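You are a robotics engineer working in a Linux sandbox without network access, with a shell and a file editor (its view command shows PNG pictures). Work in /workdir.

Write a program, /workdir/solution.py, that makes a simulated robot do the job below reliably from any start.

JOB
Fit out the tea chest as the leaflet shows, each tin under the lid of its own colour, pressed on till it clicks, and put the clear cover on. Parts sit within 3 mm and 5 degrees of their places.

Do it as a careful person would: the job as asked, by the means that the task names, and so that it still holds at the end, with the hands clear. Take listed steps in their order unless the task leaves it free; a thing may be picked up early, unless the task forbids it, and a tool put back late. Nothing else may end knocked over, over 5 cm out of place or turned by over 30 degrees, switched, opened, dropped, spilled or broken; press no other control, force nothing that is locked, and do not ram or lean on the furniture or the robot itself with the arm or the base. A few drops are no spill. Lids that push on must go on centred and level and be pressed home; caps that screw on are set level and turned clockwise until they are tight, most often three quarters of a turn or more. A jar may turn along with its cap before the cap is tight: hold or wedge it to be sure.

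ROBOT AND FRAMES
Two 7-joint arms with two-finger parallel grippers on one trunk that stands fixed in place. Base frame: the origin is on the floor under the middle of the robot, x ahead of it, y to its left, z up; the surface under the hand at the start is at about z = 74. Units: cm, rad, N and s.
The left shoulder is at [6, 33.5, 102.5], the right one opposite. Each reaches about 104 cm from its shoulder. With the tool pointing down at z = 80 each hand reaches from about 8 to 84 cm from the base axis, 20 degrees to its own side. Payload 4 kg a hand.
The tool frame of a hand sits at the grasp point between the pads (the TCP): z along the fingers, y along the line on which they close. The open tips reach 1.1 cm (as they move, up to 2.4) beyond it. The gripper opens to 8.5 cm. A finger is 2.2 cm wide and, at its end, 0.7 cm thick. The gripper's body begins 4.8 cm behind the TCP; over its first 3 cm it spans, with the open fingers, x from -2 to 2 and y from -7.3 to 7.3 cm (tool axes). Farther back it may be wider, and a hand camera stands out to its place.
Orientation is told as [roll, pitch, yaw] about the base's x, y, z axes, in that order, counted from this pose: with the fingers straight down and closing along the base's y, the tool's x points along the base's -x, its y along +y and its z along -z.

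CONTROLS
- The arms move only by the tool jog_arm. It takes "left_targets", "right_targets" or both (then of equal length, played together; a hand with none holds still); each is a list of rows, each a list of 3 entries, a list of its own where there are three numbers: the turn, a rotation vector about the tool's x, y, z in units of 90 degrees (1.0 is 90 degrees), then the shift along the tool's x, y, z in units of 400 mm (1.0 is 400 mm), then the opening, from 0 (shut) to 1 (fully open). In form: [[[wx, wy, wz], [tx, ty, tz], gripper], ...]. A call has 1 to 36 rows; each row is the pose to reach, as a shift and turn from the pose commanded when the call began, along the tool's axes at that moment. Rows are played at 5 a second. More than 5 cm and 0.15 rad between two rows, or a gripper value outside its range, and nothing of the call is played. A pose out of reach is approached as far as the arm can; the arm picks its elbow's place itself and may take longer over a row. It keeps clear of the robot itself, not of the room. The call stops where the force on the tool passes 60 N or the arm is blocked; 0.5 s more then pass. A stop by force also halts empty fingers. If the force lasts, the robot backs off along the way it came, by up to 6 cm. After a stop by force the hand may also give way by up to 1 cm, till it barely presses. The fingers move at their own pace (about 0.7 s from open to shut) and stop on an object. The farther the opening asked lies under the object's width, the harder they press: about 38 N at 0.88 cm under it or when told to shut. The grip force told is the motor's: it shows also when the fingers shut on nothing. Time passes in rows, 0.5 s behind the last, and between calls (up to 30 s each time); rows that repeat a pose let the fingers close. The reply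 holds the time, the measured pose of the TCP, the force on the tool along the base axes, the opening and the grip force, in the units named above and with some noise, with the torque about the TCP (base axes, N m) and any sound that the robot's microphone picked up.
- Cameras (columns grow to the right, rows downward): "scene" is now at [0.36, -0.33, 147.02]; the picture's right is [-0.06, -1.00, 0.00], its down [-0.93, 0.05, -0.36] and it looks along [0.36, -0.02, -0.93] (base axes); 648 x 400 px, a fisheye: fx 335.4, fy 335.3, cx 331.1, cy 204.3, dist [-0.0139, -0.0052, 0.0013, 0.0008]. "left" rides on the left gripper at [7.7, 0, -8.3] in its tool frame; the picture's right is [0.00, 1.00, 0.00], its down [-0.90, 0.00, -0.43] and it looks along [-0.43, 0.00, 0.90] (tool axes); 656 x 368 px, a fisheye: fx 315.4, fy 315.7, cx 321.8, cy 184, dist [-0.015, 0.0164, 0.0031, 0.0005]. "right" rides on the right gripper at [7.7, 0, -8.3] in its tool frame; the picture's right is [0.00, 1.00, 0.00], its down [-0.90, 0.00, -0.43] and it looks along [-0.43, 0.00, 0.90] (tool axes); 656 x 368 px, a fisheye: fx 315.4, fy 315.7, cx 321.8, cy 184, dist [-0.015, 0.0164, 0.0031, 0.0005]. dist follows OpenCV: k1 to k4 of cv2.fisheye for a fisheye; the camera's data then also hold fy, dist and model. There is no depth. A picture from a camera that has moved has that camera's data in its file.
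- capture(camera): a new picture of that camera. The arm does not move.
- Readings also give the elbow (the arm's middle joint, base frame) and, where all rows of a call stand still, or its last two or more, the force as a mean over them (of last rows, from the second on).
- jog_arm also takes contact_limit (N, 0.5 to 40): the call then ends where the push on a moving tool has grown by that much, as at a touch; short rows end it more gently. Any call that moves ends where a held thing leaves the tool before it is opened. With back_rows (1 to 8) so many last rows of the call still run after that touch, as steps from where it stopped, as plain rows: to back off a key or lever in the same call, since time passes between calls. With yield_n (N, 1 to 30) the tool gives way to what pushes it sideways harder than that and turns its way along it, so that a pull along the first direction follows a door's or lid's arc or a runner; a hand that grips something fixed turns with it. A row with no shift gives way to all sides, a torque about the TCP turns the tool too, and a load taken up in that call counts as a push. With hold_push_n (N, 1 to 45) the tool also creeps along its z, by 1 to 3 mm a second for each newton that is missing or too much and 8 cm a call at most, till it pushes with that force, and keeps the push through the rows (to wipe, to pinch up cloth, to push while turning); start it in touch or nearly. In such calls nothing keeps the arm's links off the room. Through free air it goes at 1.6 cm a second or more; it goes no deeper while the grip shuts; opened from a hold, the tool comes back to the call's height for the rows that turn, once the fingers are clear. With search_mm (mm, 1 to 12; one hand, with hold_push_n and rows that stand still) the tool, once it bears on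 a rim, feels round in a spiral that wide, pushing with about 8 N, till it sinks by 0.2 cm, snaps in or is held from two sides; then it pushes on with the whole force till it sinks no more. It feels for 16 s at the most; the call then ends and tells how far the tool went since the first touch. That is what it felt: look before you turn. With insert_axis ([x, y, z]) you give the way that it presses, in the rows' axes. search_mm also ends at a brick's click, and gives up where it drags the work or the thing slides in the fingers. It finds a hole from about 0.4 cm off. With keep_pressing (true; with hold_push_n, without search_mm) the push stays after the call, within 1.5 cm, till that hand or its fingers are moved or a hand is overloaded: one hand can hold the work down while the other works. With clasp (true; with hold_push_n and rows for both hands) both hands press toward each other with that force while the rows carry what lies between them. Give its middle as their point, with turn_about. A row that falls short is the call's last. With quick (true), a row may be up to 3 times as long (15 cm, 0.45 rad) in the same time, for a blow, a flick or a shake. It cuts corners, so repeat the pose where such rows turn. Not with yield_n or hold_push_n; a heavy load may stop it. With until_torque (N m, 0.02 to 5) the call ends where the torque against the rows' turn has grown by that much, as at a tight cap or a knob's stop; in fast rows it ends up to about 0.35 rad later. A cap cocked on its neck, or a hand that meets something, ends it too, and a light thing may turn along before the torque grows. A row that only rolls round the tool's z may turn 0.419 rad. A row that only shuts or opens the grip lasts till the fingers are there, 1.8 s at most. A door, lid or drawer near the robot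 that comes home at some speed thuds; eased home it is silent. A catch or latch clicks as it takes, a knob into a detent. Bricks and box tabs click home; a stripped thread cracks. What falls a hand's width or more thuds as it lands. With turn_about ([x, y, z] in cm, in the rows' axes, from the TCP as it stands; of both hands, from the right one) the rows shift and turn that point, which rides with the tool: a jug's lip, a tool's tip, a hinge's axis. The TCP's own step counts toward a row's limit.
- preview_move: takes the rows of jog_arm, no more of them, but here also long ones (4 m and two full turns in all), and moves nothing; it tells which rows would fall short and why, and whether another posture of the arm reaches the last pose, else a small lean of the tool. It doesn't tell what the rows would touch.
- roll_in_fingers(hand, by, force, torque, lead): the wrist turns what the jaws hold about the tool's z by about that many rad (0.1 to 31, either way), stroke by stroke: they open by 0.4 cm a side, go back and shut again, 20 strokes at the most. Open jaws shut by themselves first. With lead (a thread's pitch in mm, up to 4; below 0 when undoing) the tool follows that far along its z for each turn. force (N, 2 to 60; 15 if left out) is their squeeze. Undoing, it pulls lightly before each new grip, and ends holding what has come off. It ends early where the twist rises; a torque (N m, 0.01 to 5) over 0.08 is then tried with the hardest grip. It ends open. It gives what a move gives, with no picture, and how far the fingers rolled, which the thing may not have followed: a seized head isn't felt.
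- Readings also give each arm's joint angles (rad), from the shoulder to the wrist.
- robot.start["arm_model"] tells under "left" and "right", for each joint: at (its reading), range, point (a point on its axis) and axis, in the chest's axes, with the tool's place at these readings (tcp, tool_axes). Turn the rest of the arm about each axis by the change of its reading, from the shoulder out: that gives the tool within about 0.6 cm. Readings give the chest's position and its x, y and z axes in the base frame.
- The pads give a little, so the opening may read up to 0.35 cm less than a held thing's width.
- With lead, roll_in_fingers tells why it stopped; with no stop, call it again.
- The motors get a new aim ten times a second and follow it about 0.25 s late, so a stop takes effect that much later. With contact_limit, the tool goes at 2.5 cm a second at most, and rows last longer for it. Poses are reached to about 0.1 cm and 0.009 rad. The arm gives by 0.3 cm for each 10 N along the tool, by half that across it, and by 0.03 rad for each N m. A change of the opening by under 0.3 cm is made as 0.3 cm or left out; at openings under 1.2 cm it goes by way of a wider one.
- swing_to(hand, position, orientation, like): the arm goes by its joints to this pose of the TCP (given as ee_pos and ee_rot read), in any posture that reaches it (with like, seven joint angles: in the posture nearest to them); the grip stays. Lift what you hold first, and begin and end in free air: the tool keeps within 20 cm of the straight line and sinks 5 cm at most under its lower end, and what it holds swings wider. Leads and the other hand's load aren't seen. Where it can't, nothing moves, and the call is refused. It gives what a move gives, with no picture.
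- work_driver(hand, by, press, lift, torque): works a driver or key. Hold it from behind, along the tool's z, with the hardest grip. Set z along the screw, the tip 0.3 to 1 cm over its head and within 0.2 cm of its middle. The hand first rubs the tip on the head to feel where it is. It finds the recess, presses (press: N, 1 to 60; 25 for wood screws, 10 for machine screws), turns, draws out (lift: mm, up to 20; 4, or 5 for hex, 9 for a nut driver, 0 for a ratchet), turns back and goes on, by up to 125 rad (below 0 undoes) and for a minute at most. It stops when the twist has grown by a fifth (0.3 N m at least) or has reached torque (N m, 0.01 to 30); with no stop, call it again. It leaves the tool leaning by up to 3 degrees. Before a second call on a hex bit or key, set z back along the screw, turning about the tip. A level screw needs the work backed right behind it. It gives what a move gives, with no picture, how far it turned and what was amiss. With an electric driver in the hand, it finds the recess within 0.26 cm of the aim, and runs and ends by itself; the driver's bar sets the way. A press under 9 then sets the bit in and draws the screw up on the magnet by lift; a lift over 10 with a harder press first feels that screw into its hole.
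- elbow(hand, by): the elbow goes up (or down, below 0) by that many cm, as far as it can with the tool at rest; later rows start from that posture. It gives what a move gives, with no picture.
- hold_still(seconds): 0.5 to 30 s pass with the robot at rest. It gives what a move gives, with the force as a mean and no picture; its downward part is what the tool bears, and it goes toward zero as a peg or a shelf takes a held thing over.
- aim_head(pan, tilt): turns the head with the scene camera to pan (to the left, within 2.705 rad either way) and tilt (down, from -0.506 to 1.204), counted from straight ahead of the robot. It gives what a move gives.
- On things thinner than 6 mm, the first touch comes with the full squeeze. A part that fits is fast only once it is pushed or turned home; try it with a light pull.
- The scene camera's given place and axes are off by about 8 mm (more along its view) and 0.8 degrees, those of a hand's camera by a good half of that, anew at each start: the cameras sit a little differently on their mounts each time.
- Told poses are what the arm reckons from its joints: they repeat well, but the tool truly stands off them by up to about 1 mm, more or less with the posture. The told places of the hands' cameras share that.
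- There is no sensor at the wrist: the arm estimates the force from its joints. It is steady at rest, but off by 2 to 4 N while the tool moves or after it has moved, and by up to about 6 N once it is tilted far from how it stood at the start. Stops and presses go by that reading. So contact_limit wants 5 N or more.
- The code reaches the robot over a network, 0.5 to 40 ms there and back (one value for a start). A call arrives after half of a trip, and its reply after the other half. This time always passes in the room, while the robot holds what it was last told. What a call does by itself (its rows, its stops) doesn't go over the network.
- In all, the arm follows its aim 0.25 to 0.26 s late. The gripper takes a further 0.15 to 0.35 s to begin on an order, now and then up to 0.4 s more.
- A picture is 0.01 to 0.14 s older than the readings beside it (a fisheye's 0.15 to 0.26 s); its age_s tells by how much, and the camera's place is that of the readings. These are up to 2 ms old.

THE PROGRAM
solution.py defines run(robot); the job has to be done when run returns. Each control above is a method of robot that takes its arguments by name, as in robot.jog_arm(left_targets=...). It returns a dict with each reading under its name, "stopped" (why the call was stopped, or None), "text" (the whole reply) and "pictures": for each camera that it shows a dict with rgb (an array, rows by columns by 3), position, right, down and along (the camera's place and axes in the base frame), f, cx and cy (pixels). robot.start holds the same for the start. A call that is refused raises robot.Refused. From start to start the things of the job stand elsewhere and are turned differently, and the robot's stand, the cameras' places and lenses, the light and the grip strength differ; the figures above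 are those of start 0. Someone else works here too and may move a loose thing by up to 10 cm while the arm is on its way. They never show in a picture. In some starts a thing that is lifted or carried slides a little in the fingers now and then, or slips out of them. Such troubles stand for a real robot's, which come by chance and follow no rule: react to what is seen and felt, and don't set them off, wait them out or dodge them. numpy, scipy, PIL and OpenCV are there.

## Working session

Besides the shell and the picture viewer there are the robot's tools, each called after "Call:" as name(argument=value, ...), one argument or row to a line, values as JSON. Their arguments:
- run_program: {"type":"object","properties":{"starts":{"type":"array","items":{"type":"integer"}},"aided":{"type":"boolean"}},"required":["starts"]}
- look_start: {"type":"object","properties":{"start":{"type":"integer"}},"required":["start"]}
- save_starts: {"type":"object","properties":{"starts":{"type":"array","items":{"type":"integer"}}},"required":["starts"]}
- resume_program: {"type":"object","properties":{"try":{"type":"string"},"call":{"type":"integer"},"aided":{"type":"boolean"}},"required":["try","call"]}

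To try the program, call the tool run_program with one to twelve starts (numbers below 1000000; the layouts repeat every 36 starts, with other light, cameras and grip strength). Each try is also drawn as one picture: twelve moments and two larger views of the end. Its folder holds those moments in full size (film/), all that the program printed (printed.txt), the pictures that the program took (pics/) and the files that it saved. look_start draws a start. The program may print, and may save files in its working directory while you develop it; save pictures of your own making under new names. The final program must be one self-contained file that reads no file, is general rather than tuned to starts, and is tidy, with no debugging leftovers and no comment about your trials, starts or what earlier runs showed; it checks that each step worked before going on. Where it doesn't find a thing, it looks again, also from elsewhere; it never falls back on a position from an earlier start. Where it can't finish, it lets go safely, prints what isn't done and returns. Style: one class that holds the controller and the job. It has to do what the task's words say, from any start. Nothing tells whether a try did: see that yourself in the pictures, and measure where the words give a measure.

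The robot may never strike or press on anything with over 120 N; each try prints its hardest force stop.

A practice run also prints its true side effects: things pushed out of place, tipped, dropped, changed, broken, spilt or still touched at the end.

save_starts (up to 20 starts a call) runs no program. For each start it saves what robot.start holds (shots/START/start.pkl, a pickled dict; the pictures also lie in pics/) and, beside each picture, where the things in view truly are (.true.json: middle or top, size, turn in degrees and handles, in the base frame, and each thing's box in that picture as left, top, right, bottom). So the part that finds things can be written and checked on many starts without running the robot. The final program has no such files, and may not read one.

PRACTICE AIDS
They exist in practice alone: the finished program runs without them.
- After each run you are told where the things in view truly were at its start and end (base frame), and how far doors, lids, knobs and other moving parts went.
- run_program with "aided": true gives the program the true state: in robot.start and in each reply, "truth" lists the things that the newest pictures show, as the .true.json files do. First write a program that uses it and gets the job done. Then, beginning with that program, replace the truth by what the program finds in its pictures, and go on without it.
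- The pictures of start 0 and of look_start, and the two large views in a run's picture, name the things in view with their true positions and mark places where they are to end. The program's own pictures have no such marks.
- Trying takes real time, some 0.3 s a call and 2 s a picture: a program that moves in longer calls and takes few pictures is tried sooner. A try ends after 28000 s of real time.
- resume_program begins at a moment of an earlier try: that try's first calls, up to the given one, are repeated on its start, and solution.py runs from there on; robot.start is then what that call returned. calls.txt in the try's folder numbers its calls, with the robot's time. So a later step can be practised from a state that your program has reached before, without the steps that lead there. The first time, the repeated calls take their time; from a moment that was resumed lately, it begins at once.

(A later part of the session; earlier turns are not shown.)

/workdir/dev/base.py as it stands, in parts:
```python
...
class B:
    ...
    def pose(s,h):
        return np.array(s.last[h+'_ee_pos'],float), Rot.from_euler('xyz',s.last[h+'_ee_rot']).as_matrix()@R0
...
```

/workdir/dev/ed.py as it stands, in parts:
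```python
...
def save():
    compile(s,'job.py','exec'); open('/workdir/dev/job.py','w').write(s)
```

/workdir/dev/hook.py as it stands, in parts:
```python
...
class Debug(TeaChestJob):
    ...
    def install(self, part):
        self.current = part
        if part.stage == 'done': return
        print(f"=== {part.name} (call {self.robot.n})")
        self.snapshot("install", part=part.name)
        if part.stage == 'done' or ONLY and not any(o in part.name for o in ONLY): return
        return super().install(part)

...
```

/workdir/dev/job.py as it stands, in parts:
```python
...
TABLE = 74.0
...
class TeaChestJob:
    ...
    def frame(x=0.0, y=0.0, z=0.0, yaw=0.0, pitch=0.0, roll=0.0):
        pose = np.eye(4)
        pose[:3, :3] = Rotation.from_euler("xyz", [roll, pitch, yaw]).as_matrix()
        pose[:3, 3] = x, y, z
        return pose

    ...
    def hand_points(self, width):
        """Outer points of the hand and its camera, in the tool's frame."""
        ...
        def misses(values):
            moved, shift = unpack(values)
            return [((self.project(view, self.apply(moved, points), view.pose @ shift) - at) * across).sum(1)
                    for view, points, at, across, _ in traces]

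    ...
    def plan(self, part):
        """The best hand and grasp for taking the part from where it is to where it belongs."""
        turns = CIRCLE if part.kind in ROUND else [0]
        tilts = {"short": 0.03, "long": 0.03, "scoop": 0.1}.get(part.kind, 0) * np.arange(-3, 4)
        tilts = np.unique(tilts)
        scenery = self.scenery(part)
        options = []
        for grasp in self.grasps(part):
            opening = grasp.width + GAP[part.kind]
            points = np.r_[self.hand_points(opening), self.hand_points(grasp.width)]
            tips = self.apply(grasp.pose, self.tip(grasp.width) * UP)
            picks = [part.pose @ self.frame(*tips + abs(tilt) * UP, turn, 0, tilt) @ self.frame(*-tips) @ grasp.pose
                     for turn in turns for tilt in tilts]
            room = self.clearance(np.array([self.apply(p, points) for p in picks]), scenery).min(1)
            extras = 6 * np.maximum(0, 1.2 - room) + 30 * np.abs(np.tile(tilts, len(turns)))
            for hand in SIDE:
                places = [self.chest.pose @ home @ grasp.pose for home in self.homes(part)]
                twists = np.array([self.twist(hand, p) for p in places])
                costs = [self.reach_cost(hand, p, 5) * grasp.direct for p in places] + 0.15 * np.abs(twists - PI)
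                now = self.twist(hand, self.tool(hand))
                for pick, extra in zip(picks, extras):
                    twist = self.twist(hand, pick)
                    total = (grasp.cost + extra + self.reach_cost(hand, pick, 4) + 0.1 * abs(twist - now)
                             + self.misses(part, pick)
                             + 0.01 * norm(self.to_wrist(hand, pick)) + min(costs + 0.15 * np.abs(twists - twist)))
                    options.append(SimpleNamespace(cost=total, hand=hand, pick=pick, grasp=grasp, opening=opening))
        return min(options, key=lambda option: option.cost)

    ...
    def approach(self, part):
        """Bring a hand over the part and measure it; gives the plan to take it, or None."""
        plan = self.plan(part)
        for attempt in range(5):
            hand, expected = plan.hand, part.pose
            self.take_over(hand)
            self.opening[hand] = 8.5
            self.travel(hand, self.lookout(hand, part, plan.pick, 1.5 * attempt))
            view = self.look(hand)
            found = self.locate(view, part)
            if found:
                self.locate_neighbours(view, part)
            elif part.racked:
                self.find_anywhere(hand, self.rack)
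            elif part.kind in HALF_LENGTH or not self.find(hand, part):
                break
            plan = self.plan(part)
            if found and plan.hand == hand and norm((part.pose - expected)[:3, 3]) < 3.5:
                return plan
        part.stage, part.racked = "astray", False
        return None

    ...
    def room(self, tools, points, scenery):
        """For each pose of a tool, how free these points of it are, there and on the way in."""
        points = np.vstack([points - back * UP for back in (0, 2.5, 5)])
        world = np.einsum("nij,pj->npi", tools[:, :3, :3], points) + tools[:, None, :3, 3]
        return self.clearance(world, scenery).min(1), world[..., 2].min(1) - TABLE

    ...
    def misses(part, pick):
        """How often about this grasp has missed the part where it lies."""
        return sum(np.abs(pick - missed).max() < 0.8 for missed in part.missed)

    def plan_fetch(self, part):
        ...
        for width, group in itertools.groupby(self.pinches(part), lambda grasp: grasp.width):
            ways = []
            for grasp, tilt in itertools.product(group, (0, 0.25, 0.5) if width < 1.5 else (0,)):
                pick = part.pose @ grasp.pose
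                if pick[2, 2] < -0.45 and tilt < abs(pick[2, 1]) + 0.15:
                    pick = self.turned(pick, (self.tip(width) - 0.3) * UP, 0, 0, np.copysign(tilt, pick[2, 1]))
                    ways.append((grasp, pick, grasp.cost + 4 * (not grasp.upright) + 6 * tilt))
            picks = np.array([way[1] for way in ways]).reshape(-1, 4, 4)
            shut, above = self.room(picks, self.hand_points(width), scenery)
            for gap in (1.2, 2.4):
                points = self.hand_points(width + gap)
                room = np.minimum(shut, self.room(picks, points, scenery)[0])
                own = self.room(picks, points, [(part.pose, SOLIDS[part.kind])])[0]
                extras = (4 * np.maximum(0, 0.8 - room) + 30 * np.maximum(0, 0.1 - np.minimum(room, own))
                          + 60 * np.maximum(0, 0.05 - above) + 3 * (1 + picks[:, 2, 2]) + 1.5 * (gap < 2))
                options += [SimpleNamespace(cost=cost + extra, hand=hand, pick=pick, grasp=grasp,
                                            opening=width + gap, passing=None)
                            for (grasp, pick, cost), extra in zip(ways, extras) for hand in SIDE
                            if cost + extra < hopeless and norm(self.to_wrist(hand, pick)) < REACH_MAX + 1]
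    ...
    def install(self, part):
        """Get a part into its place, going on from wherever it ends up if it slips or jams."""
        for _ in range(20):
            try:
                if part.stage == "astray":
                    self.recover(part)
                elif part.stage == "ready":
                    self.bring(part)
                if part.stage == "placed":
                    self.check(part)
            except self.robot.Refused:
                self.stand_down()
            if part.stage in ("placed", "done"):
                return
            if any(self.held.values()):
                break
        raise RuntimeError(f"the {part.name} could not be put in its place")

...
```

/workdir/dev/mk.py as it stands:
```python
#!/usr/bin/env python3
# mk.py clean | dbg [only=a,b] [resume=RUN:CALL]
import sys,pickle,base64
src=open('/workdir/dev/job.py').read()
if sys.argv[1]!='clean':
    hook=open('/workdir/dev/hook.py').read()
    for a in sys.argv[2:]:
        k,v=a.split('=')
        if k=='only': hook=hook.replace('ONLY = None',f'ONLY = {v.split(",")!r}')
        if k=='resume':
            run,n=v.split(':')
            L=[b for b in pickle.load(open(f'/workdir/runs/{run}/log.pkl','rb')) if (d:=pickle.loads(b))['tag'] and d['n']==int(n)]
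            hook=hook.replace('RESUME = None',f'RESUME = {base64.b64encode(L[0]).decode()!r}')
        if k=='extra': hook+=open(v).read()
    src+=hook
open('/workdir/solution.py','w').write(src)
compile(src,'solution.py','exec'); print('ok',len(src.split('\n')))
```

View /tmp/a.png

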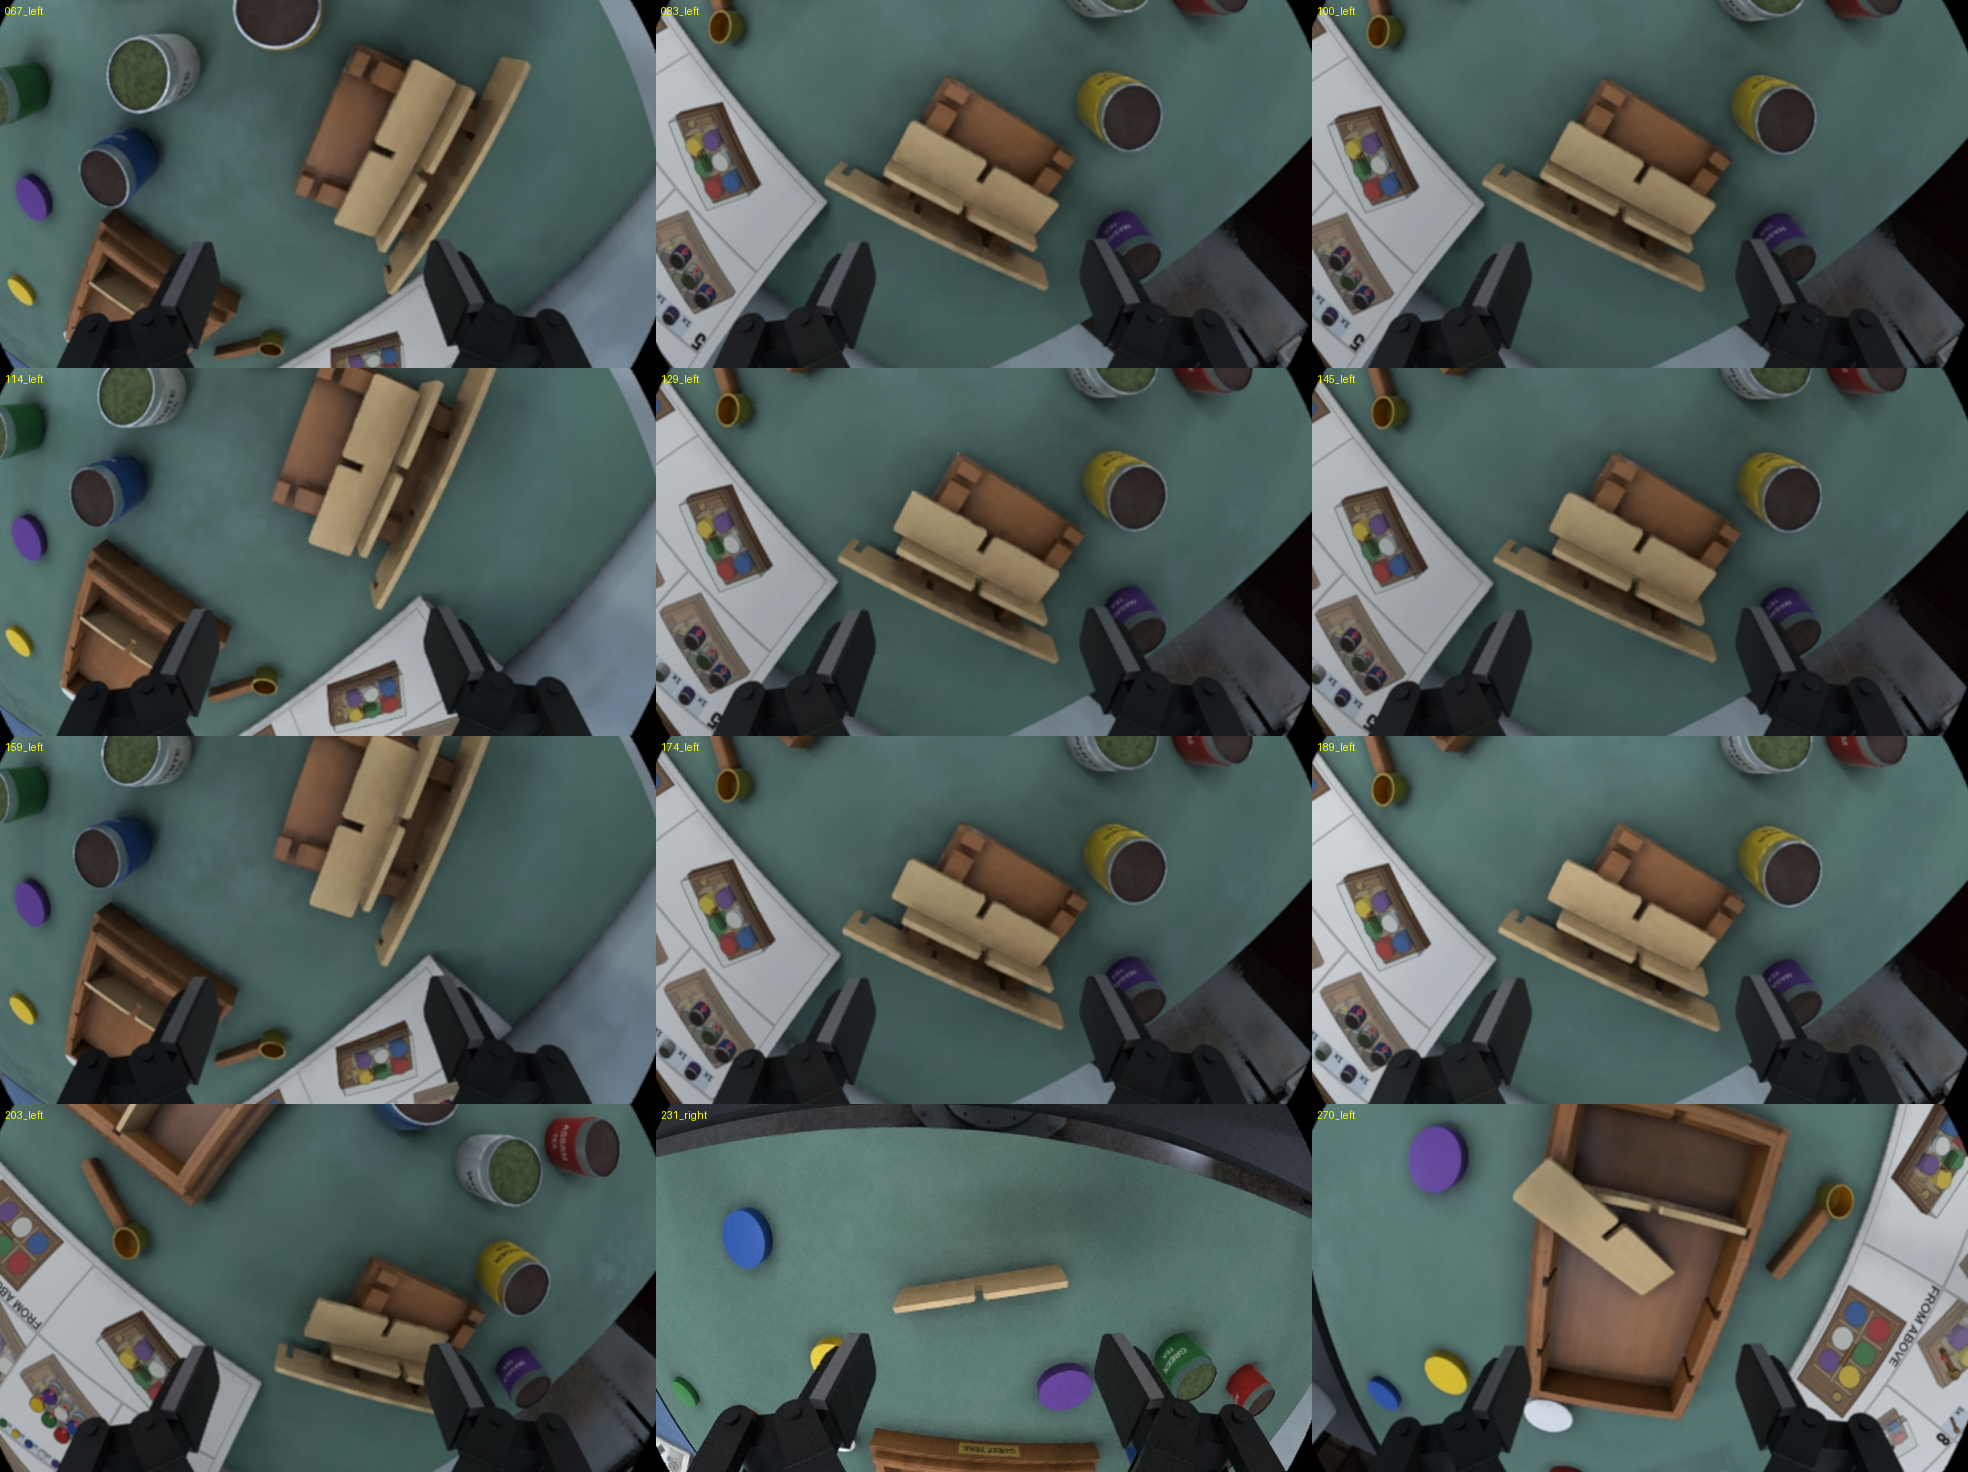

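```bash
cd /workdir; cp solution.py dev/final_v15.py; grep -n "ONLY" dev/hook.py; python3 dev/mk.py dbg only=short
```

```text
7:ONLY = None
154:        if part.stage == 'done' or ONLY and not any(o in part.name for o in ONLY): return
160:        if not ONLY or "inspect" in ONLY: super().inspect()
ok 2038
```

Call:
run_program(
  starts=[1024],
  aided=true,
)

```text
start 1024: the program ran to its end; ended at 155 s after 76 calls; force stops 0; side effects: none; picture: runs/053_start1024/film.png
truly, at the start (base frame, cm): tea chest middle [59.1, 1.9, 76.1], turned -92.0 degrees; short divider middle [63.3, 35.6, 77.5], turned -73.0 degrees; short divider middle [66.2, 36.5, 77.5], turned -73.0 degrees; short divider middle [69.0, 37.4, 77.5], turned -73.0 degrees; long divider middle [71.9, 38.3, 77.5], turned -73.0 degrees; red tea tin middle [41.7, 35.8, 76.6], turned 43.0 degrees; green tea tin middle [37.2, 20.8, 76.6], turned -25.0 degrees; yellow tea tin middle [55.1, 39.4, 76.6], turned -28.0 degrees; blue tea tin middle [51.1, 22.4, 76.6], turned -134.0 degrees; white tea tin middle [50.2, 31.0, 76.6], turned 88.0 degrees; purple tea tin middle [60.7, 51.9, 76.6], turned 9.0 degrees; tea scoop middle [72.6, 8.4, 75.1], turned -24.0 degrees; clear chest cover middle [77.1, -36.3, 77.0], turned -53.0 degrees; red tin lid middle [55.6, -31.9, 74.6], turned 77.0 degrees; green tin lid middle [53.6, -45.8, 74.6], turned -178.0 degrees; yellow tin lid middle [40.6, -14.2, 74.6], turned -151.0 degrees
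truly, at the end (base frame, cm): tea chest middle [59.1, 1.9, 76.1], turned -92.0 degrees; short divider middle [59.2, 7.5, 76.4], turned 178.0 degrees; short divider middle [59.1, 1.0, 76.4], turned 178.0 degrees; short divider middle [58.9, -5.5, 76.4], turned 178.0 degrees; long divider middle [71.9, 38.3, 77.5], turned -73.0 degrees; red tea tin middle [41.7, 35.8, 76.6], turned 43.0 degrees; green tea tin middle [37.2, 20.8, 76.6], turned -25.0 degrees; yellow tea tin middle [55.1, 39.4, 76.6], turned -28.0 degrees; blue tea tin middle [51.1, 22.4, 76.6], turned -134.0 degrees; white tea tin middle [50.2, 31.0, 76.6], turned 88.0 degrees; purple tea tin middle [60.7, 51.9, 76.6], turned 9.0 degrees; tea scoop middle [72.6, 8.4, 75.1], turned -24.0 degrees; clear chest cover middle [77.1, -36.3, 77.0], turned -53.0 degrees; red tin lid middle [55.6, -31.9, 74.6], turned 77.0 degrees; green tin lid middle [53.6, -45.8, 74.6], turned -178.0 degrees; yellow tin lid middle [40.6, -14.2, 74.6], turned -151.0 degrees
Not done: long divider, red tin, green tin, yellow tin, blue tin, white tin, purple tin, red lid, green lid, yellow lid, blue lid, white lid, purple lid, scoop, cover
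calls 76 cpu 14 robot time 155.4
```

```bash
cd /workdir; sed -n 1,60p dev/hook.py | cut -c1-200; sed -n 145,192p dev/hook.py | cut -c1-200; grep -n "===" runs/053_start1024/log.txt; sed -n 42,64p runs/052_start1024/calls.txt | tr '\n' ';'
```

```text
# ======================= DEBUG HOOK (dev only) =======================
import pickle, sys, time, base64, traceback
np.set_printoptions(precision=2, suppress=True, linewidth=200)
RESUME = None
ONLY = None
KEEP = ("mount", "held", "opening", "aim", "chest", "rack", "leaflet", "dividers", "tins", "lids", "scoop", "cover", "parts")


class Tap:
    def __init__(s, robot):
        s._r = robot; s.n = 0; s.start = robot.start; s.Refused = robot.Refused; s.truth = robot.start.get("truth"); s.t = 0

    def __getattr__(s, name):
        f = getattr(s._r, name)
        def call(**kw):
            s.n += 1
            try:
                r = f(**kw)
            except s.Refused as e:
                print(f"Traceback REFUSED {name} call {s.n}: {str(e)[:150]}"); raise
            if r.get("truth"): s.truth = r["truth"]
            s.t = r.get("time_s", s.t)
            if name == "swing_to": print(f"Traceback SWING call {s.n}")
            if name not in ("capture", "preview_move"):
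                hand = s.hand = "left" if "left_targets" in kw else "right" if "right_targets" in kw else kw.get("hand", s.__dict__.get("hand"))
                extra = {k: v for k, v in kw.items() if not k.endswith("_targets")}
                odd = [l for l in r["text"].split("\n") if not l.startswith(("time_s", "left_", "right_", "chest ", "head pan", "left joints allow", "right joints allow"))]
                who = [fr.name for fr in traceback.extract_stack() if fr.name not in ("call", "run", "jog", "<module>")][-2:]
                line = f"  [{s.n}] t{s.t:.0f} {'>'.join(who)} {name if name != 'jog_arm' else len(kw[hand + '_targets'])} {extra or ''}"
                if hand:
                    line += f" {hand[0].upper()} {np.array(r[hand + '_ee_pos'])} {np.round(r[hand + '_ee_rot'], 3).tolist()} F{r[hand + '_wrist_force']} w{r[hand + '_width']} g{r[hand + '_finger_force
                print(line + ("  !! " + " | ".join(odd).split("; the commanded")[0].replace("the force on the tool changed by as much as was asked", "touch") + "".join(" | " + o for o in odd[1:] if o.
            return r
        return call


def fig(J, p):
    f = J.figures(p)
    return f"({f[0]:.2f} {f[1]:.2f} {f[2]:.2f} | {np.degrees(f[3]):.1f} {np.degrees(f[4]):.1f} {np.degrees(f[5]):.1f})"


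class Debug(TeaChestJob):
    def __init__(self, robot):
        super().__init__(Tap(robot))
        self.log = []
        if RESUME:
            d = pickle.loads(base64.b64decode(RESUME))
            self.robot.n = d["n"]
            self.__dict__.update(d["job"])
            if "left_ee_pos" not in self.state:
                self.state = d["state"]
            self.resumed = True; self.table = self.apply(self.leaflet.pose, TABLE_FROM_LEAFLET)
            self.clicked = False
            for p in self.parts:
                p.__dict__.setdefault("fast", False); p.__dict__.setdefault("missed", [])

    def snapshot(self, tag, **more):
        job = {k: v for k, v in self.__dict__.items() if k not in ("robot", "state", "log", "resumed")}
        r = super().grab(part, plan, start)
        if not r: print(f"   MISSED {part.name} call {self.robot.n}")
        return r

    def install(self, part):
        self.current = part
        if part.stage == 'done': return
        print(f"=== {part.name} (call {self.robot.n})")
        self.snapshot("install", part=part.name)
        if part.stage == 'done' or ONLY and not any(o in part.name for o in ONLY): return
        return super().install(part)

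    def inspect(self):
        print(f"=== inspect (call {self.robot.n})")
        self.snapshot("install", part="inspect")
        if not ONLY or "inspect" in ONLY: super().inspect()
        self.current = self.cover

    def take_stock(self):
        if not RESUME: super().take_stock()


def _traced(name):
    inner = getattr(Debug, name)
    def wrapper(self, *a):
        try:
            return inner(self, *a)
        except RuntimeError:
            raise
        except Exception:
            traceback.print_exc(file=sys.stdout); raise
    setattr(Debug, name, wrapper)
for _n in ("install", "take_stock", "inspect"): _traced(_n)


def run(robot):
    import io
    out, sys.stdout = sys.stdout, io.StringIO()
    job = Debug(robot)
    t0 = time.process_time()
    try:
        job.run()
    except Exception:
        traceback.print_exc(file=sys.stdout)
    print("calls", job.robot.n, "cpu", round(time.process_time() - t0), "robot time", job.robot.t)
    pickle.dump(job.log, open("log.pkl", "wb"))
    text, sys.stdout = sys.stdout.getvalue(), out
    open("log.txt", "w").write(text)
56:=== short divider (call 27)
93:=== short divider (call 43)
130:=== short divider (call 59)
163:=== long divider (call 75)
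164:=== red tin (call 75)
165:=== green tin (call 75)
166:=== yellow tin (call 75)
167:=== blue tin (call 75)
168:=== white tin (call 75)
169:=== purple tin (call 75)
170:=== red lid (call 75)
171:=== green lid (call 75)
172:=== yellow lid (call 75)
173:=== blue lid (call 75)
174:=== white lid (call 75)
175:=== purple lid (call 75)
176:=== scoop (call 75)
177:=== cover (call 75)
42 90.5 s capture;43 96.1 s jog_arm;44 96.1 s capture;45 100.1 s jog_arm;46 101.8 s jog_arm;47 103.3 s jog_arm;48 104.4 s jog_arm;49 106.0 s jog_arm;50 106.9 s jog_arm;51 109.1 s jog_arm;52 109.1 s capture;53 112.6 s jog_arm;54 112.6 s capture;55 116.2 s jog_arm;56 116.2 s capture;57 119.8 s jog_arm;58 119.8 s capture;59 150.4 s jog_arm;60 153.1 s jog_arm;61 158.8 s jog_arm;62 160.3 s jog_arm;63 161.4 s jog_arm;64 164.2 s jog_arm;
```

```bash
cd /workdir; cat > dev/x10.py <<'E'


def _run(self):
    d = self.dividers[1]; self.current = d
    d.racked, d.stage, d.hand = False, "astray", "left"
    d.pose = self.frame(*d.pose[:2, 3], TABLE)
    self.opening["left"] = 0
    self.install(d)
    self.install(self.dividers[2])
Debug.run = _run
E
python3 dev/mk.py dbg resume=053_start1024:43 extra=/workdir/dev/x10.py; sed -n 60,144p dev/hook.py | cut -c1-260
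```

```text
ok 2048
        job = {k: v for k, v in self.__dict__.items() if k not in ("robot", "state", "log", "resumed")}
        state = {k: v for k, v in self.state.items() if k not in ("pictures", "arm_model")}
        self.log.append(pickle.dumps(dict(n=self.robot.n, tag=tag, job=job, state=state, truth=self.robot.truth, **more)))

    def look(self, camera):
        v = super().look(camera)
        who = [fr.name for fr in traceback.extract_stack() if fr.name not in ("run", "look", "<module>")][-1]
        print(f"  [{self.robot.n}] look {camera} ({who})")
        self.snapshot("look", camera=camera, who=who, lens={k: x for k, x in v.lens.items() if k != "rgb"})
        return v

    def true_of(self, th):
        n = {"chest": "tea chest", "scoop": "tea scoop", "cover": "clear chest cover", "tin": f"{th.colour} tea tin", "lid": f"{th.colour} tin lid", "long": "long divider", "short": "short divider"}.get(th.kind)
        return [t for t in self.robot.truth or [] if t["name"] == n]

    def versus(self, th, pose):
        c = self.true_of(th)
        if not c: return ""
        h = max(s[6] for s in SOLIDS[th.kind])
        mid = self.apply(pose, (0, 0, h / 2))
        t = min(c, key=lambda t: norm(mid - t["centre"]))
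        dy = (np.degrees(self.figures(pose)[3]) - t["yaw"] - (90 if th.kind == "scoop" else 0) + 90) % 180 - 90
        return f" err{mid - t['centre']}" + ("" if th.colour else f" {dy:.1f}deg") + (f" truetilt {t['tilt']}" if t.get("tilt") else "")

    def search(self, view, thing, *a, **k):
        r = super().search(view, thing, *a, **k)
        print(f"    search {thing.name} {r[1]:.2f} {fig(self, r[0])}{self.versus(thing, r[0])}")
        return r

    def fit(self, views, thing, *a, **k):
        r = super().fit(views, thing, *a, **k)
        self.last_fit = None
        print(f"    fit {thing.name} {r[1]:.2f} {fig(self, r[0])}{self.versus(thing, r[0])}" + (f" shift {fig(self, r[2])}" if len(views) > 1 else ""))
        return r

    def plan(self, part):
        r = super().plan(part)
        print(f"    plan {part.name} {r.hand} cost {r.cost:.1f} pick {fig(self, r.pick @ TOOL_DOWN)}")
        return r

    def offset(self, views, part):
        r = super().offset(views, part)
        print(f"    offset {part.name} {'%.2f,%+.2f' % r if r else None} {fig(self, inv(self.chest.pose) @ part.pose)}")
        return r

    def holds(self, hand):
        part = self.held[hand]
        r = super().holds(hand)
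        if part and not r: print(f"LOST {part.name} call {self.robot.n} at {fig(self, self.tool(hand))}")
        return r

    def measure_grip(self, view, part):
        old = part.grip
        r = super().measure_grip(view, part)
        d = self.figures(inv(old) @ part.grip)
        print(f"    grip {part.name} {r} change {fig(self, inv(old) @ part.grip)}")
        return r

    def search_fallen(self, views, part, *a):
        r = super().search_fallen(views, part, *a)
        print(f"    search_fallen {part.name} {r[1]:.2f} {fig(self, r[0])}{self.versus(part, r[0])}")
        return r

    def survey(self, hand, point, *a):
        self.dropped = (self.current.name, [p is self.current for p in self.parts].index(True), point) if hasattr(self, "current") else None
        if self.dropped is None: del self.dropped
        return super().survey(hand, point, *a)

    def find_fallen(self, part):
        super().find_fallen(part)
        print(f"   FOUND {part.name} call {self.robot.n} tilt {np.degrees(np.arccos(np.clip(part.pose[2, 2], -1, 1))):.0f} {fig(self, part.pose)}{self.versus(part, part.pose)}")

    def plan_fetch(self, part):
        self.snapshot("fetch", part=part.name)
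        p = super().plan_fetch(part)
        if p: print(f"   FETCH {p.hand} cost {p.cost:.1f} w{p.grasp.width} o{p.opening:.1f} g{p.grasp.cost:.1f} z{p.pick[:3, 2]}" + (f" pass {p.passing.cost:.1f}" if p.passing else ""))
        return p

    def plan_shove(self, part):
        self.snapshot("shove", part=part.name)
        p = super().plan_shove(part)
        print(f"   SHOVE {p.hand} cost {p.cost:.1f} from {p.start[:3, 3]} z{p.start[:3, 2]} by {p.shift[:2, 3]}")
        return p

    def grab(self, part, plan, start=None):
```

Call:
resume_program(
  try="052_start1024",
  call=50,
  aided=true,
)

```text
start 1024: the program ran to its end; ended at 1014 s after 263 calls; force stops 0; side effects: none; picture: runs/054_start1024/film.png
truly, at the start (base frame, cm): tea chest middle [59.1, 1.9, 76.1], turned -92.0 degrees; short divider middle [63.3, 35.6, 77.5], turned -73.0 degrees; short divider middle [66.2, 36.5, 77.5], turned -73.0 degrees; short divider middle [69.0, 37.4, 77.5], turned -73.0 degrees; long divider middle [71.9, 38.3, 77.5], turned -73.0 degrees; red tea tin middle [41.7, 35.8, 76.6], turned 43.0 degrees; green tea tin middle [37.2, 20.8, 76.6], turned -25.0 degrees; yellow tea tin middle [55.1, 39.4, 76.6], turned -28.0 degrees; blue tea tin middle [51.1, 22.4, 76.6], turned -134.0 degrees; white tea tin middle [50.2, 31.0, 76.6], turned 88.0 degrees; purple tea tin middle [60.7, 51.9, 76.6], turned 9.0 degrees; tea scoop middle [72.6, 8.4, 75.1], turned -24.0 degrees; clear chest cover middle [77.1, -36.3, 77.0], turned -53.0 degrees; red tin lid middle [55.6, -31.9, 74.6], turned 77.0 degrees; green tin lid middle [53.6, -45.8, 74.6], turned -178.0 degrees; yellow tin lid middle [40.6, -14.2, 74.6], turned -151.0 degrees
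truly, at the end (base frame, cm): tea chest middle [59.1, 1.9, 76.1], turned -92.0 degrees; short divider middle [59.2, 7.5, 76.4], turned 178.0 degrees; short divider middle [30.9, -0.5, 75.7], turned 90.0 degrees; short divider middle [68.4, 37.2, 77.5], turned -73.0 degrees; long divider middle [71.2, 38.1, 77.5], turned -73.0 degrees; red tea tin middle [41.7, 35.8, 76.6], turned 43.0 degrees; green tea tin middle [37.2, 20.8, 76.6], turned -25.0 degrees; yellow tea tin middle [55.1, 39.4, 76.6], turned -28.0 degrees; blue tea tin middle [51.1, 22.4, 76.6], turned -134.0 degrees; white tea tin middle [50.2, 31.0, 76.6], turned 88.0 degrees; purple tea tin middle [60.7, 51.9, 76.6], turned 9.0 degrees; tea scoop middle [72.6, 8.4, 75.1], turned -24.0 degrees; clear chest cover middle [77.1, -36.3, 77.0], turned -53.0 degrees; red tin lid middle [55.6, -31.9, 74.6], turned 77.0 degrees; green tin lid middle [53.6, -45.8, 74.6], turned -178.0 degrees; yellow tin lid middle [40.6, -14.2, 74.6], turned -151.0 degrees
Traceback (most recent call last):
RuntimeError: the short divider could not be put in its place
calls 306 cpu 273 robot time 1014.4
```

```bash
cd /workdir; grep -E "FOUND|FETCH|SHOVE|MISSED|LOST|grab>move|grab>set|shove>move|!!" runs/054_start1024/log.txt | cut -c1-200 | sed 's/{.contact_limit.: 10}//' | head -75
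```

```text
   FOUND short divider call 51 tilt 86 (68.67 37.36 77.07 | -72.6 0.0 86.5) err[-0.05  0.06  0.07] -0.6deg truetilt 90
   FETCH left cost 12.5 w3.4 o5.8 g1.0 z[-0.06 -0.02 -1.  ] pass 0.9
  [53] t154 grab>move 10  L [67.1  36.9  78.71] [0.061, -0.002, 1.875] F[0.2, 1.0, -0.2] w5.79 g0.0
  [54] t159 grab>set_opening 2  L [67.11 36.91 78.75] [0.059, -0.002, 1.875] F[0.4, 1.4, 1.8] w3.87 g35.1
  [55] t161 grab>set_opening 2  L [67.11 36.91 78.74] [0.061, -0.002, 1.875] F[-0.3, 0.9, 0.7] w5.76 g0.1
  [56] t162 grab>move 3  L [67.48 36.91 83.7 ] [0.059, -0.001, 1.875] F[0.7, 0.5, -0.6] w5.76 g0.1
   MISSED short divider call 56
   FOUND short divider call 64 tilt 84 (68.38 37.29 76.97 | 107.4 0.0 -84.4) err[-0.04 -0.02  0.04] -0.6deg truetilt 90
   FETCH left cost 18.3 w3.4 o5.8 g0.2 z[-0.09 -0.03 -1.  ] pass 0.8
  [67] t212 grab>move 10  L [67.36 35.16 78.19] [0.094, 0.002, 1.875] F[0.6, 0.6, -0.1] w5.84 g0.1
  [68] t218 grab>set_opening 2  L [67.37 35.16 78.27] [0.092, 0.004, 1.873] F[1.0, -0.3, 2.0] w3.87 g34.7
  [69] t219 grab>set_opening 2  L [67.39 35.17 78.15] [0.101, 0.0, 1.873] F[-0.1, -0.2, 0.4] w5.84 g0.1
  [70] t220 grab>move 3  L [67.79 35.18 83.2 ] [0.096, 0.002, 1.873] F[0.4, -1.0, -0.6] w5.84 g0.1
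   MISSED short divider call 70
   FOUND short divider call 78 tilt 87 (68.15 37.20 77.10 | 107.2 -0.1 -87.1) err[0.03 0.   0.09] 0.2deg truetilt 90
   SHOVE left cost 0.4 from [64.07 44.89 79.61] z[ 0.  0. -1.] by [ 2.59 -9.66]
  [80] t271 shove>move 9  L [64.15 44.91 79.64] [0.002, -0.004, -3.087] F[1.3, -0.4, 0.4] w0.0 g25.8
  [81] t276 shove>move 25  L [66.62 35.23 79.49] [-0.002, 0.002, -3.087] F[0.1, 0.0, -1.4] w0.0 g25.4
  [82] t277 shove>move 3  L [66.1  37.21 83.59] [0.0, 0.004, -3.087] F[-0.5, -0.1, 0.6] w0.0 g25.9
   FOUND short divider call 90 tilt 88 (68.82 34.60 76.89 | 107.2 8.2 -87.9) err[-0.    0.01 -0.05] 0.2deg truetilt 90
   FETCH left cost 8.5 w3.4 o5.8 g0.5 z[ 0.01 -0.15 -0.99] pass 0.6
  [93] t332 grab>move 11  L [68.75 29.13 78.7 ] [0.038, 0.146, 1.866] F[1.6, 0.2, 0.2] w5.84 g0.1
  [94] t333 grab>set_opening 2  L [68.75 29.27 78.71] [0.038, 0.146, 1.866] F[1.9, -0.1, -0.5] w3.39 g28.7
  [98] t348 grab>move 19  R [57.3  -2.48 88.62] [-0.787, -0.265, -3.141] F[-2.6, -1.9, 0.7] w2.91 g0.0
  [99] t349 grab>set_opening 2  R [57.3  -2.52 88.58] [-0.789, -0.262, 3.138] F[-1.4, -2.2, 2.1] w0.51 g32.4
  [104] t367 put_down>move 14 {'contact_limit': 12} R [30.87 -0.82 77.6 ] [0.002, 0.262, -1.568] F[0.1, -1.4, 4.3] w0.48 g32.6  !! stopped in row 14 (right hand): touch
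   FOUND short divider call 116 tilt 0 (30.87 -0.44 74.00 | -89.9 -0.0 0.0) err[-0.03  0.06  0.  ] 0.1deg
   FOUND short divider call 141 tilt 0 (30.87 -0.44 74.00 | -89.9 0.0 0.0) err[-0.03  0.06  0.  ] 0.1deg
   FOUND short divider call 166 tilt 0 (30.83 -0.43 74.00 | -89.9 -0.0 -0.0) err[-0.07  0.07  0.  ] 0.1deg
   FOUND short divider call 191 tilt 0 (30.86 -0.43 74.00 | -89.8 0.0 -0.0) err[-0.04  0.07  0.  ] 0.2deg
   FOUND short divider call 216 tilt 0 (30.82 -0.39 74.00 | -90.3 -0.0 -0.0) err[-0.08  0.11  0.  ] -0.3deg
   FOUND short divider call 241 tilt 0 (30.83 -0.40 74.00 | -89.9 0.0 -0.0) err[-0.07  0.1   0.  ] 0.1deg
   FOUND short divider call 266 tilt 0 (30.86 -0.42 74.00 | 90.2 -0.0 -0.0) err[-0.04  0.08  0.  ] 0.2deg
   FOUND short divider call 291 tilt 0 (30.82 -0.45 74.00 | -90.2 0.0 -0.0) err[-0.08  0.05  0.  ] -0.2deg
```

```bash
cd /workdir; awk '/\[104\]/,/\[142\]/' runs/054_start1024/log.txt | awk '/FOUND/{n++} n==1 || /put_down|release|park/' | cut -c1-190 | head -70
```

```text
  [104] t367 put_down>move 14 {'contact_limit': 12} R [30.87 -0.82 77.6 ] [0.002, 0.262, -1.568] F[0.1, -1.4, 4.3] w0.48 g32.6  !! stopped in row 14 (right hand): touch
  [105] t368 release>set_opening 2  R [30.87 -0.83 77.6 ] [0.002, 0.262, -1.568] F[0.0, -0.4, 2.4] w1.47 g0.0
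  [106] t369 release>move 3  R [30.87 -0.86 81.1 ] [0.002, 0.262, -1.568] F[-1.2, -1.9, -0.9] w1.47 g0.0
  [107] t374 park>travel 21  R [ 41.01 -50.95  97.01] [0.002, 0.0, 3.138] F[0.7, -0.5, 2.4] w1.47 g0.1
   FOUND short divider call 116 tilt 0 (30.87 -0.44 74.00 | -89.9 -0.0 0.0) err[-0.03  0.06  0.  ] 0.1deg
    plan short divider left cost 0.7 pick (30.87 -0.44 78.34 | 90.1 -0.0 0.0)
  [117] t409 park>travel 17  R [ 41.11 -50.97  97.07] [0.0, -0.002, 3.142] F[-0.5, -0.9, 1.7] w8.48 g0.0
  [118] t413 approach>travel 18  L [31.02  1.48 87.64] [0.002, 0.297, 1.578] F[2.4, 0.5, -0.5] w8.51 g0.1
  [119] look left (approach)
    fit short divider 1.00 (30.87 -0.42 74.00 | -90.2 -0.0 0.0) err[-0.03  0.08  0.  ] -0.2deg
    fit short divider 1.00 (30.87 -0.43 74.00 | -90.1 -0.0 0.0) err[-0.03  0.07  0.  ] -0.1deg
    search yellow lid 0.98 (40.31 -13.51 74.00 | 133.2 -0.0 0.0) err[-0.29  0.69  0.05]
    fit yellow lid 0.68 (40.54 -14.16 74.00 | 133.2 -0.0 0.0) err[-0.06  0.04  0.05]
    fit yellow lid 0.94 (40.54 -14.16 74.00 | 133.2 -0.0 0.0) err[-0.06  0.04  0.05]
    search purple lid 0.64 (40.91 8.13 74.00 | -130.0 0.0 0.0)
    fit purple lid 0.85 (41.35 8.70 74.00 | -130.0 -0.0 0.0)
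    fit purple lid 1.00 (41.35 8.71 74.00 | -130.0 -0.0 0.0)
    plan short divider right cost 0.7 pick (30.87 -0.43 78.34 | -90.1 -0.0 0.0)
  [120] t418 park>travel 18  L [41.12 51.03 96.88] [0.003, 0.005, 3.14] F[1.4, -0.8, -1.6] w8.51 g0.1
  [121] t423 approach>travel 18  R [31.14 -1.65 89.83] [0.0, 0.299, -1.571] F[-1.1, -1.4, 2.0] w8.48 g0.0
  [122] look right (approach)
    fit short divider 1.00 (30.84 -0.42 74.00 | -90.0 -0.0 0.0) err[-0.06  0.08  0.  ] -0.0deg
    fit short divider 1.00 (30.84 -0.42 74.00 | -90.0 -0.0 0.0) err[-0.06  0.08  0.  ] -0.0deg
    search yellow lid 0.98 (40.35 -13.87 74.00 | 119.9 -0.0 0.0) err[-0.25  0.33  0.05]
    fit yellow lid 0.91 (40.56 -14.19 74.00 | 119.9 -0.0 0.0) err[-0.04  0.01  0.05]
    fit yellow lid 1.00 (40.56 -14.19 74.00 | 119.9 -0.0 0.0) err[-0.04  0.01  0.05]
    search purple lid 0.99 (41.23 8.89 74.00 | -148.7 0.0 0.0)
    fit purple lid 0.86 (41.29 8.66 74.00 | -148.7 -0.0 0.0)
    fit purple lid 0.96 (41.28 8.66 74.00 | -148.7 -0.0 0.0)
    plan short divider left cost 0.7 pick (30.84 -0.42 78.34 | 90.0 -0.0 0.0)
  [123] t428 park>travel 18  R [ 40.9  -50.98  97.05] [0.002, 0.002, -3.142] F[0.0, -0.9, 0.6] w8.48 g0.1
  [124] t432 approach>travel 18  L [30.82  1.06 90.65] [0.004, 0.3, 1.573] F[0.7, 0.1, 0.1] w8.51 g0.1
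  [125] look left (approach)
    fit short divider 1.00 (30.85 -0.44 74.00 | -90.1 -0.0 0.0) err[-0.05  0.06  0.  ] -0.1deg
    fit short divider 1.00 (30.85 -0.44 74.00 | -90.0 -0.0 0.0) err[-0.05  0.06  0.  ] -0.0deg
    search yellow lid 0.98 (40.19 -13.75 74.00 | 133.9 -0.0 0.0) err[-0.41  0.45  0.05]
    fit yellow lid 0.67 (40.55 -14.18 74.00 | 133.9 -0.0 0.0) err[-0.05  0.02  0.05]
    fit yellow lid 0.86 (40.55 -14.18 74.00 | 133.9 -0.0 0.0) err[-0.05  0.02  0.05]
    search purple lid 0.83 (40.67 8.09 74.00 | -129.1 0.0 0.0)
    fit purple lid 0.86 (41.33 8.69 74.00 | -129.1 -0.0 0.0)
    fit purple lid 1.00 (41.33 8.69 74.00 | -129.1 -0.0 0.0)
    plan short divider right cost 0.7 pick (30.85 -0.44 78.34 | -90.0 -0.0 0.0)
  [126] t437 park>travel 18  L [41.17 50.97 97.06] [-0.004, 0.0, 3.138] F[2.0, 1.5, 1.2] w8.51 g0.2
  [127] t441 approach>travel 18  R [31.26 -1.2  92.97] [0.002, 0.305, -1.572] F[-0.1, -0.2, 0.5] w8.48 g0.1
  [128] look right (approach)
    fit short divider 1.00 (30.86 -0.42 74.00 | -89.8 -0.0 0.0) err[-0.04  0.08  0.  ] 0.2deg
    fit short divider 1.00 (30.86 -0.42 74.00 | -89.8 -0.0 0.0) err[-0.04  0.08  0.  ] 0.2deg
    search yellow lid 0.97 (40.35 -14.35 74.00 | 118.3 -0.0 0.0) err[-0.25 -0.15  0.05]
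    fit yellow lid 0.78 (40.57 -14.19 74.00 | 118.3 -0.0 0.0) err[-0.03  0.01  0.05]
    fit yellow lid 0.97 (40.58 -14.19 74.00 | 118.3 -0.0 0.0) err[-0.02  0.01  0.05]
    search purple lid 0.98 (40.99 9.01 74.00 | -148.9 0.0 0.0)
    fit purple lid 0.70 (41.30 8.68 74.00 | -148.9 -0.0 0.0)
    fit purple lid 0.92 (41.29 8.67 74.00 | -148.9 -0.0 0.0)
    plan short divider left cost 0.7 pick (30.86 -0.42 78.34 | 90.2 -0.0 0.0)
  [129] t446 park>travel 18  R [ 41.01 -51.    97.18] [0.003, -0.002, -3.14] F[-0.5, -1.8, 0.5] w8.48 g0.0
  [130] t450 approach>travel 18  L [31.06  0.54 93.78] [0.0, 0.307, 1.574] F[1.8, 1.1, -1.8] w8.51 g0.1
  [131] look left (approach)
    fit short divider 1.00 (30.88 -0.46 74.00 | -90.0 -0.0 0.0) err[-0.02  0.04  0.  ] 0.0deg
    fit short divider 1.00 (30.88 -0.49 74.00 | -90.0 -0.0 0.0) err[-0.02  0.01  0.  ] -0.0deg
    search yellow lid 0.97 (40.19 -13.75 74.00 | 134.6 -0.0 0.0) err[-0.41  0.45  0.05]
    fit yellow lid 0.67 (40.60 -14.24 74.00 | 134.6 -0.0 0.0) err[-0.   -0.04  0.05]
    fit yellow lid 0.79 (40.59 -14.23 74.00 | 134.6 -0.0 0.0) err[-0.01 -0.03  0.05]
    search purple lid 0.99 (40.91 8.89 74.00 | -126.5 0.0 0.0)
    fit purple lid 0.72 (41.38 8.65 74.00 | -126.5 -0.0 0.0)
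    fit purple lid 0.94 (41.38 8.65 74.00 | -126.5 -0.0 0.0)
    plan short divider right cost 0.7 pick (30.88 -0.49 78.34 | -90.0 -0.0 0.0)
  [132] t456 park>travel 19  L [40.97 51.02 97.17] [-0.004, 0.003, -3.142] F[0.8, 0.3, -0.2] w8.51 g0.1
  [133] t461 survey>travel 21  R [29.43 -6.73 90.31] [0.002, 0.0, -0.318] F[0.1, -0.3, 1.3] w8.48 g0.1
  [134] t462 survey>travel 6  R [27.65 -0.51 89.48] [-0.005, 0.002, 0.089] F[1.5, 0.1, 0.5] w8.48 g0.0
  [135] look right (survey)
```

```bash
cd /workdir; python3 - <<'E'
import sys
sys.path.insert(0,'/workdir/dev'); import ed; from ed import *
rep('''    def plan(self, part):
        """The best hand and grasp for taking the part from where it is to where it belongs."""''',
'''    def plan(self, part, favoured=None):
        """The best hand and grasp for taking the part to where it belongs; the favoured hand wins a close choice."""''')
rep('''                             + self.misses(part, pick)
''','''                             + self.misses(part, pick) - (hand == favoured)
''')
rep('''            plan = self.plan(part)
            if found and plan.hand''','''            plan = self.plan(part, hand)
            if found and plan.hand''')
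rep('''            shut, above = self.room(picks, self.hand_points(width), scenery)
''','''            shut, above = self.room(picks, self.hand_points(width), scenery)
            shut = np.minimum(shut, self.room(picks, self.hand_points(width + 0.5), scenery)[0])
''')
rep("for _ in range(20):\n            try:","for _ in range(30):\n            try:")
save()
h=open('/workdir/dev/hook.py').read()
h=h.replace("def plan(self, part):\n        r = super().plan(part)","def plan(self, part, *a):\n        r = super().plan(part, *a)")
open('/workdir/dev/hook.py','w').write(h)
E
awk 'length>120' dev/job.py; python3 dev/mk.py dbg resume=053_start1024:43 extra=/workdir/dev/x10.py
```

```text
ok 2049
```

Call:
resume_program(
  try="052_start1024",
  call=50,
  aided=true,
)

```text
start 1024: the program ran to its end; ended at 461 s after 106 calls; force stops 0; side effects: none; picture: runs/055_start1024/film.png
truly, at the start (base frame, cm): tea chest middle [59.1, 1.9, 76.1], turned -92.0 degrees; short divider middle [63.3, 35.6, 77.5], turned -73.0 degrees; short divider middle [66.2, 36.5, 77.5], turned -73.0 degrees; short divider middle [69.0, 37.4, 77.5], turned -73.0 degrees; long divider middle [71.9, 38.3, 77.5], turned -73.0 degrees; red tea tin middle [41.7, 35.8, 76.6], turned 43.0 degrees; green tea tin middle [37.2, 20.8, 76.6], turned -25.0 degrees; yellow tea tin middle [55.1, 39.4, 76.6], turned -28.0 degrees; blue tea tin middle [51.1, 22.4, 76.6], turned -134.0 degrees; white tea tin middle [50.2, 31.0, 76.6], turned 88.0 degrees; purple tea tin middle [60.7, 51.9, 76.6], turned 9.0 degrees; tea scoop middle [72.6, 8.4, 75.1], turned -24.0 degrees; clear chest cover middle [77.1, -36.3, 77.0], turned -53.0 degrees; red tin lid middle [55.6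, -31.9, 74.6], turned 77.0 degrees; green tin lid middle [53.6, -45.8, 74.6], turned -178.0 degrees; yellow tin lid middle [40.6, -14.2, 74.6], turned -151.0 degrees
truly, at the end (base frame, cm): tea chest middle [59.1, 1.9, 76.1], turned -92.0 degrees; short divider middle [59.2, 7.5, 76.4], turned 178.0 degrees; short divider middle [59.2, 1.1, 76.4], turned 178.0 degrees; short divider middle [59.0, -5.5, 76.4], turned 178.0 degrees; long divider middle [71.5, 38.2, 77.5], turned -72.0 degrees; red tea tin middle [41.7, 35.8, 76.6], turned 43.0 degrees; green tea tin middle [37.2, 20.8, 76.6], turned -25.0 degrees; yellow tea tin middle [55.1, 39.4, 76.6], turned -28.0 degrees; blue tea tin middle [51.1, 22.4, 76.6], turned -134.0 degrees; white tea tin middle [50.2, 31.0, 76.6], turned 88.0 degrees; tea scoop middle [72.6, 8.4, 75.1], turned -24.0 degrees; clear chest cover middle [77.1, -36.3, 77.0], turned -53.0 degrees; red tin lid middle [55.6, -31.9, 74.6], turned 77.0 degrees; green tin lid middle [53.6, -45.8, 74.6], turned -178.0 degrees; yellow tin lid middle [40.6, -14.2, 74.6], turned -151.0 degrees; blue tin lid middle [28.0, -22.5, 74.6], turned -169.0 degrees
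calls 149 cpu 131 robot time 461.4
```

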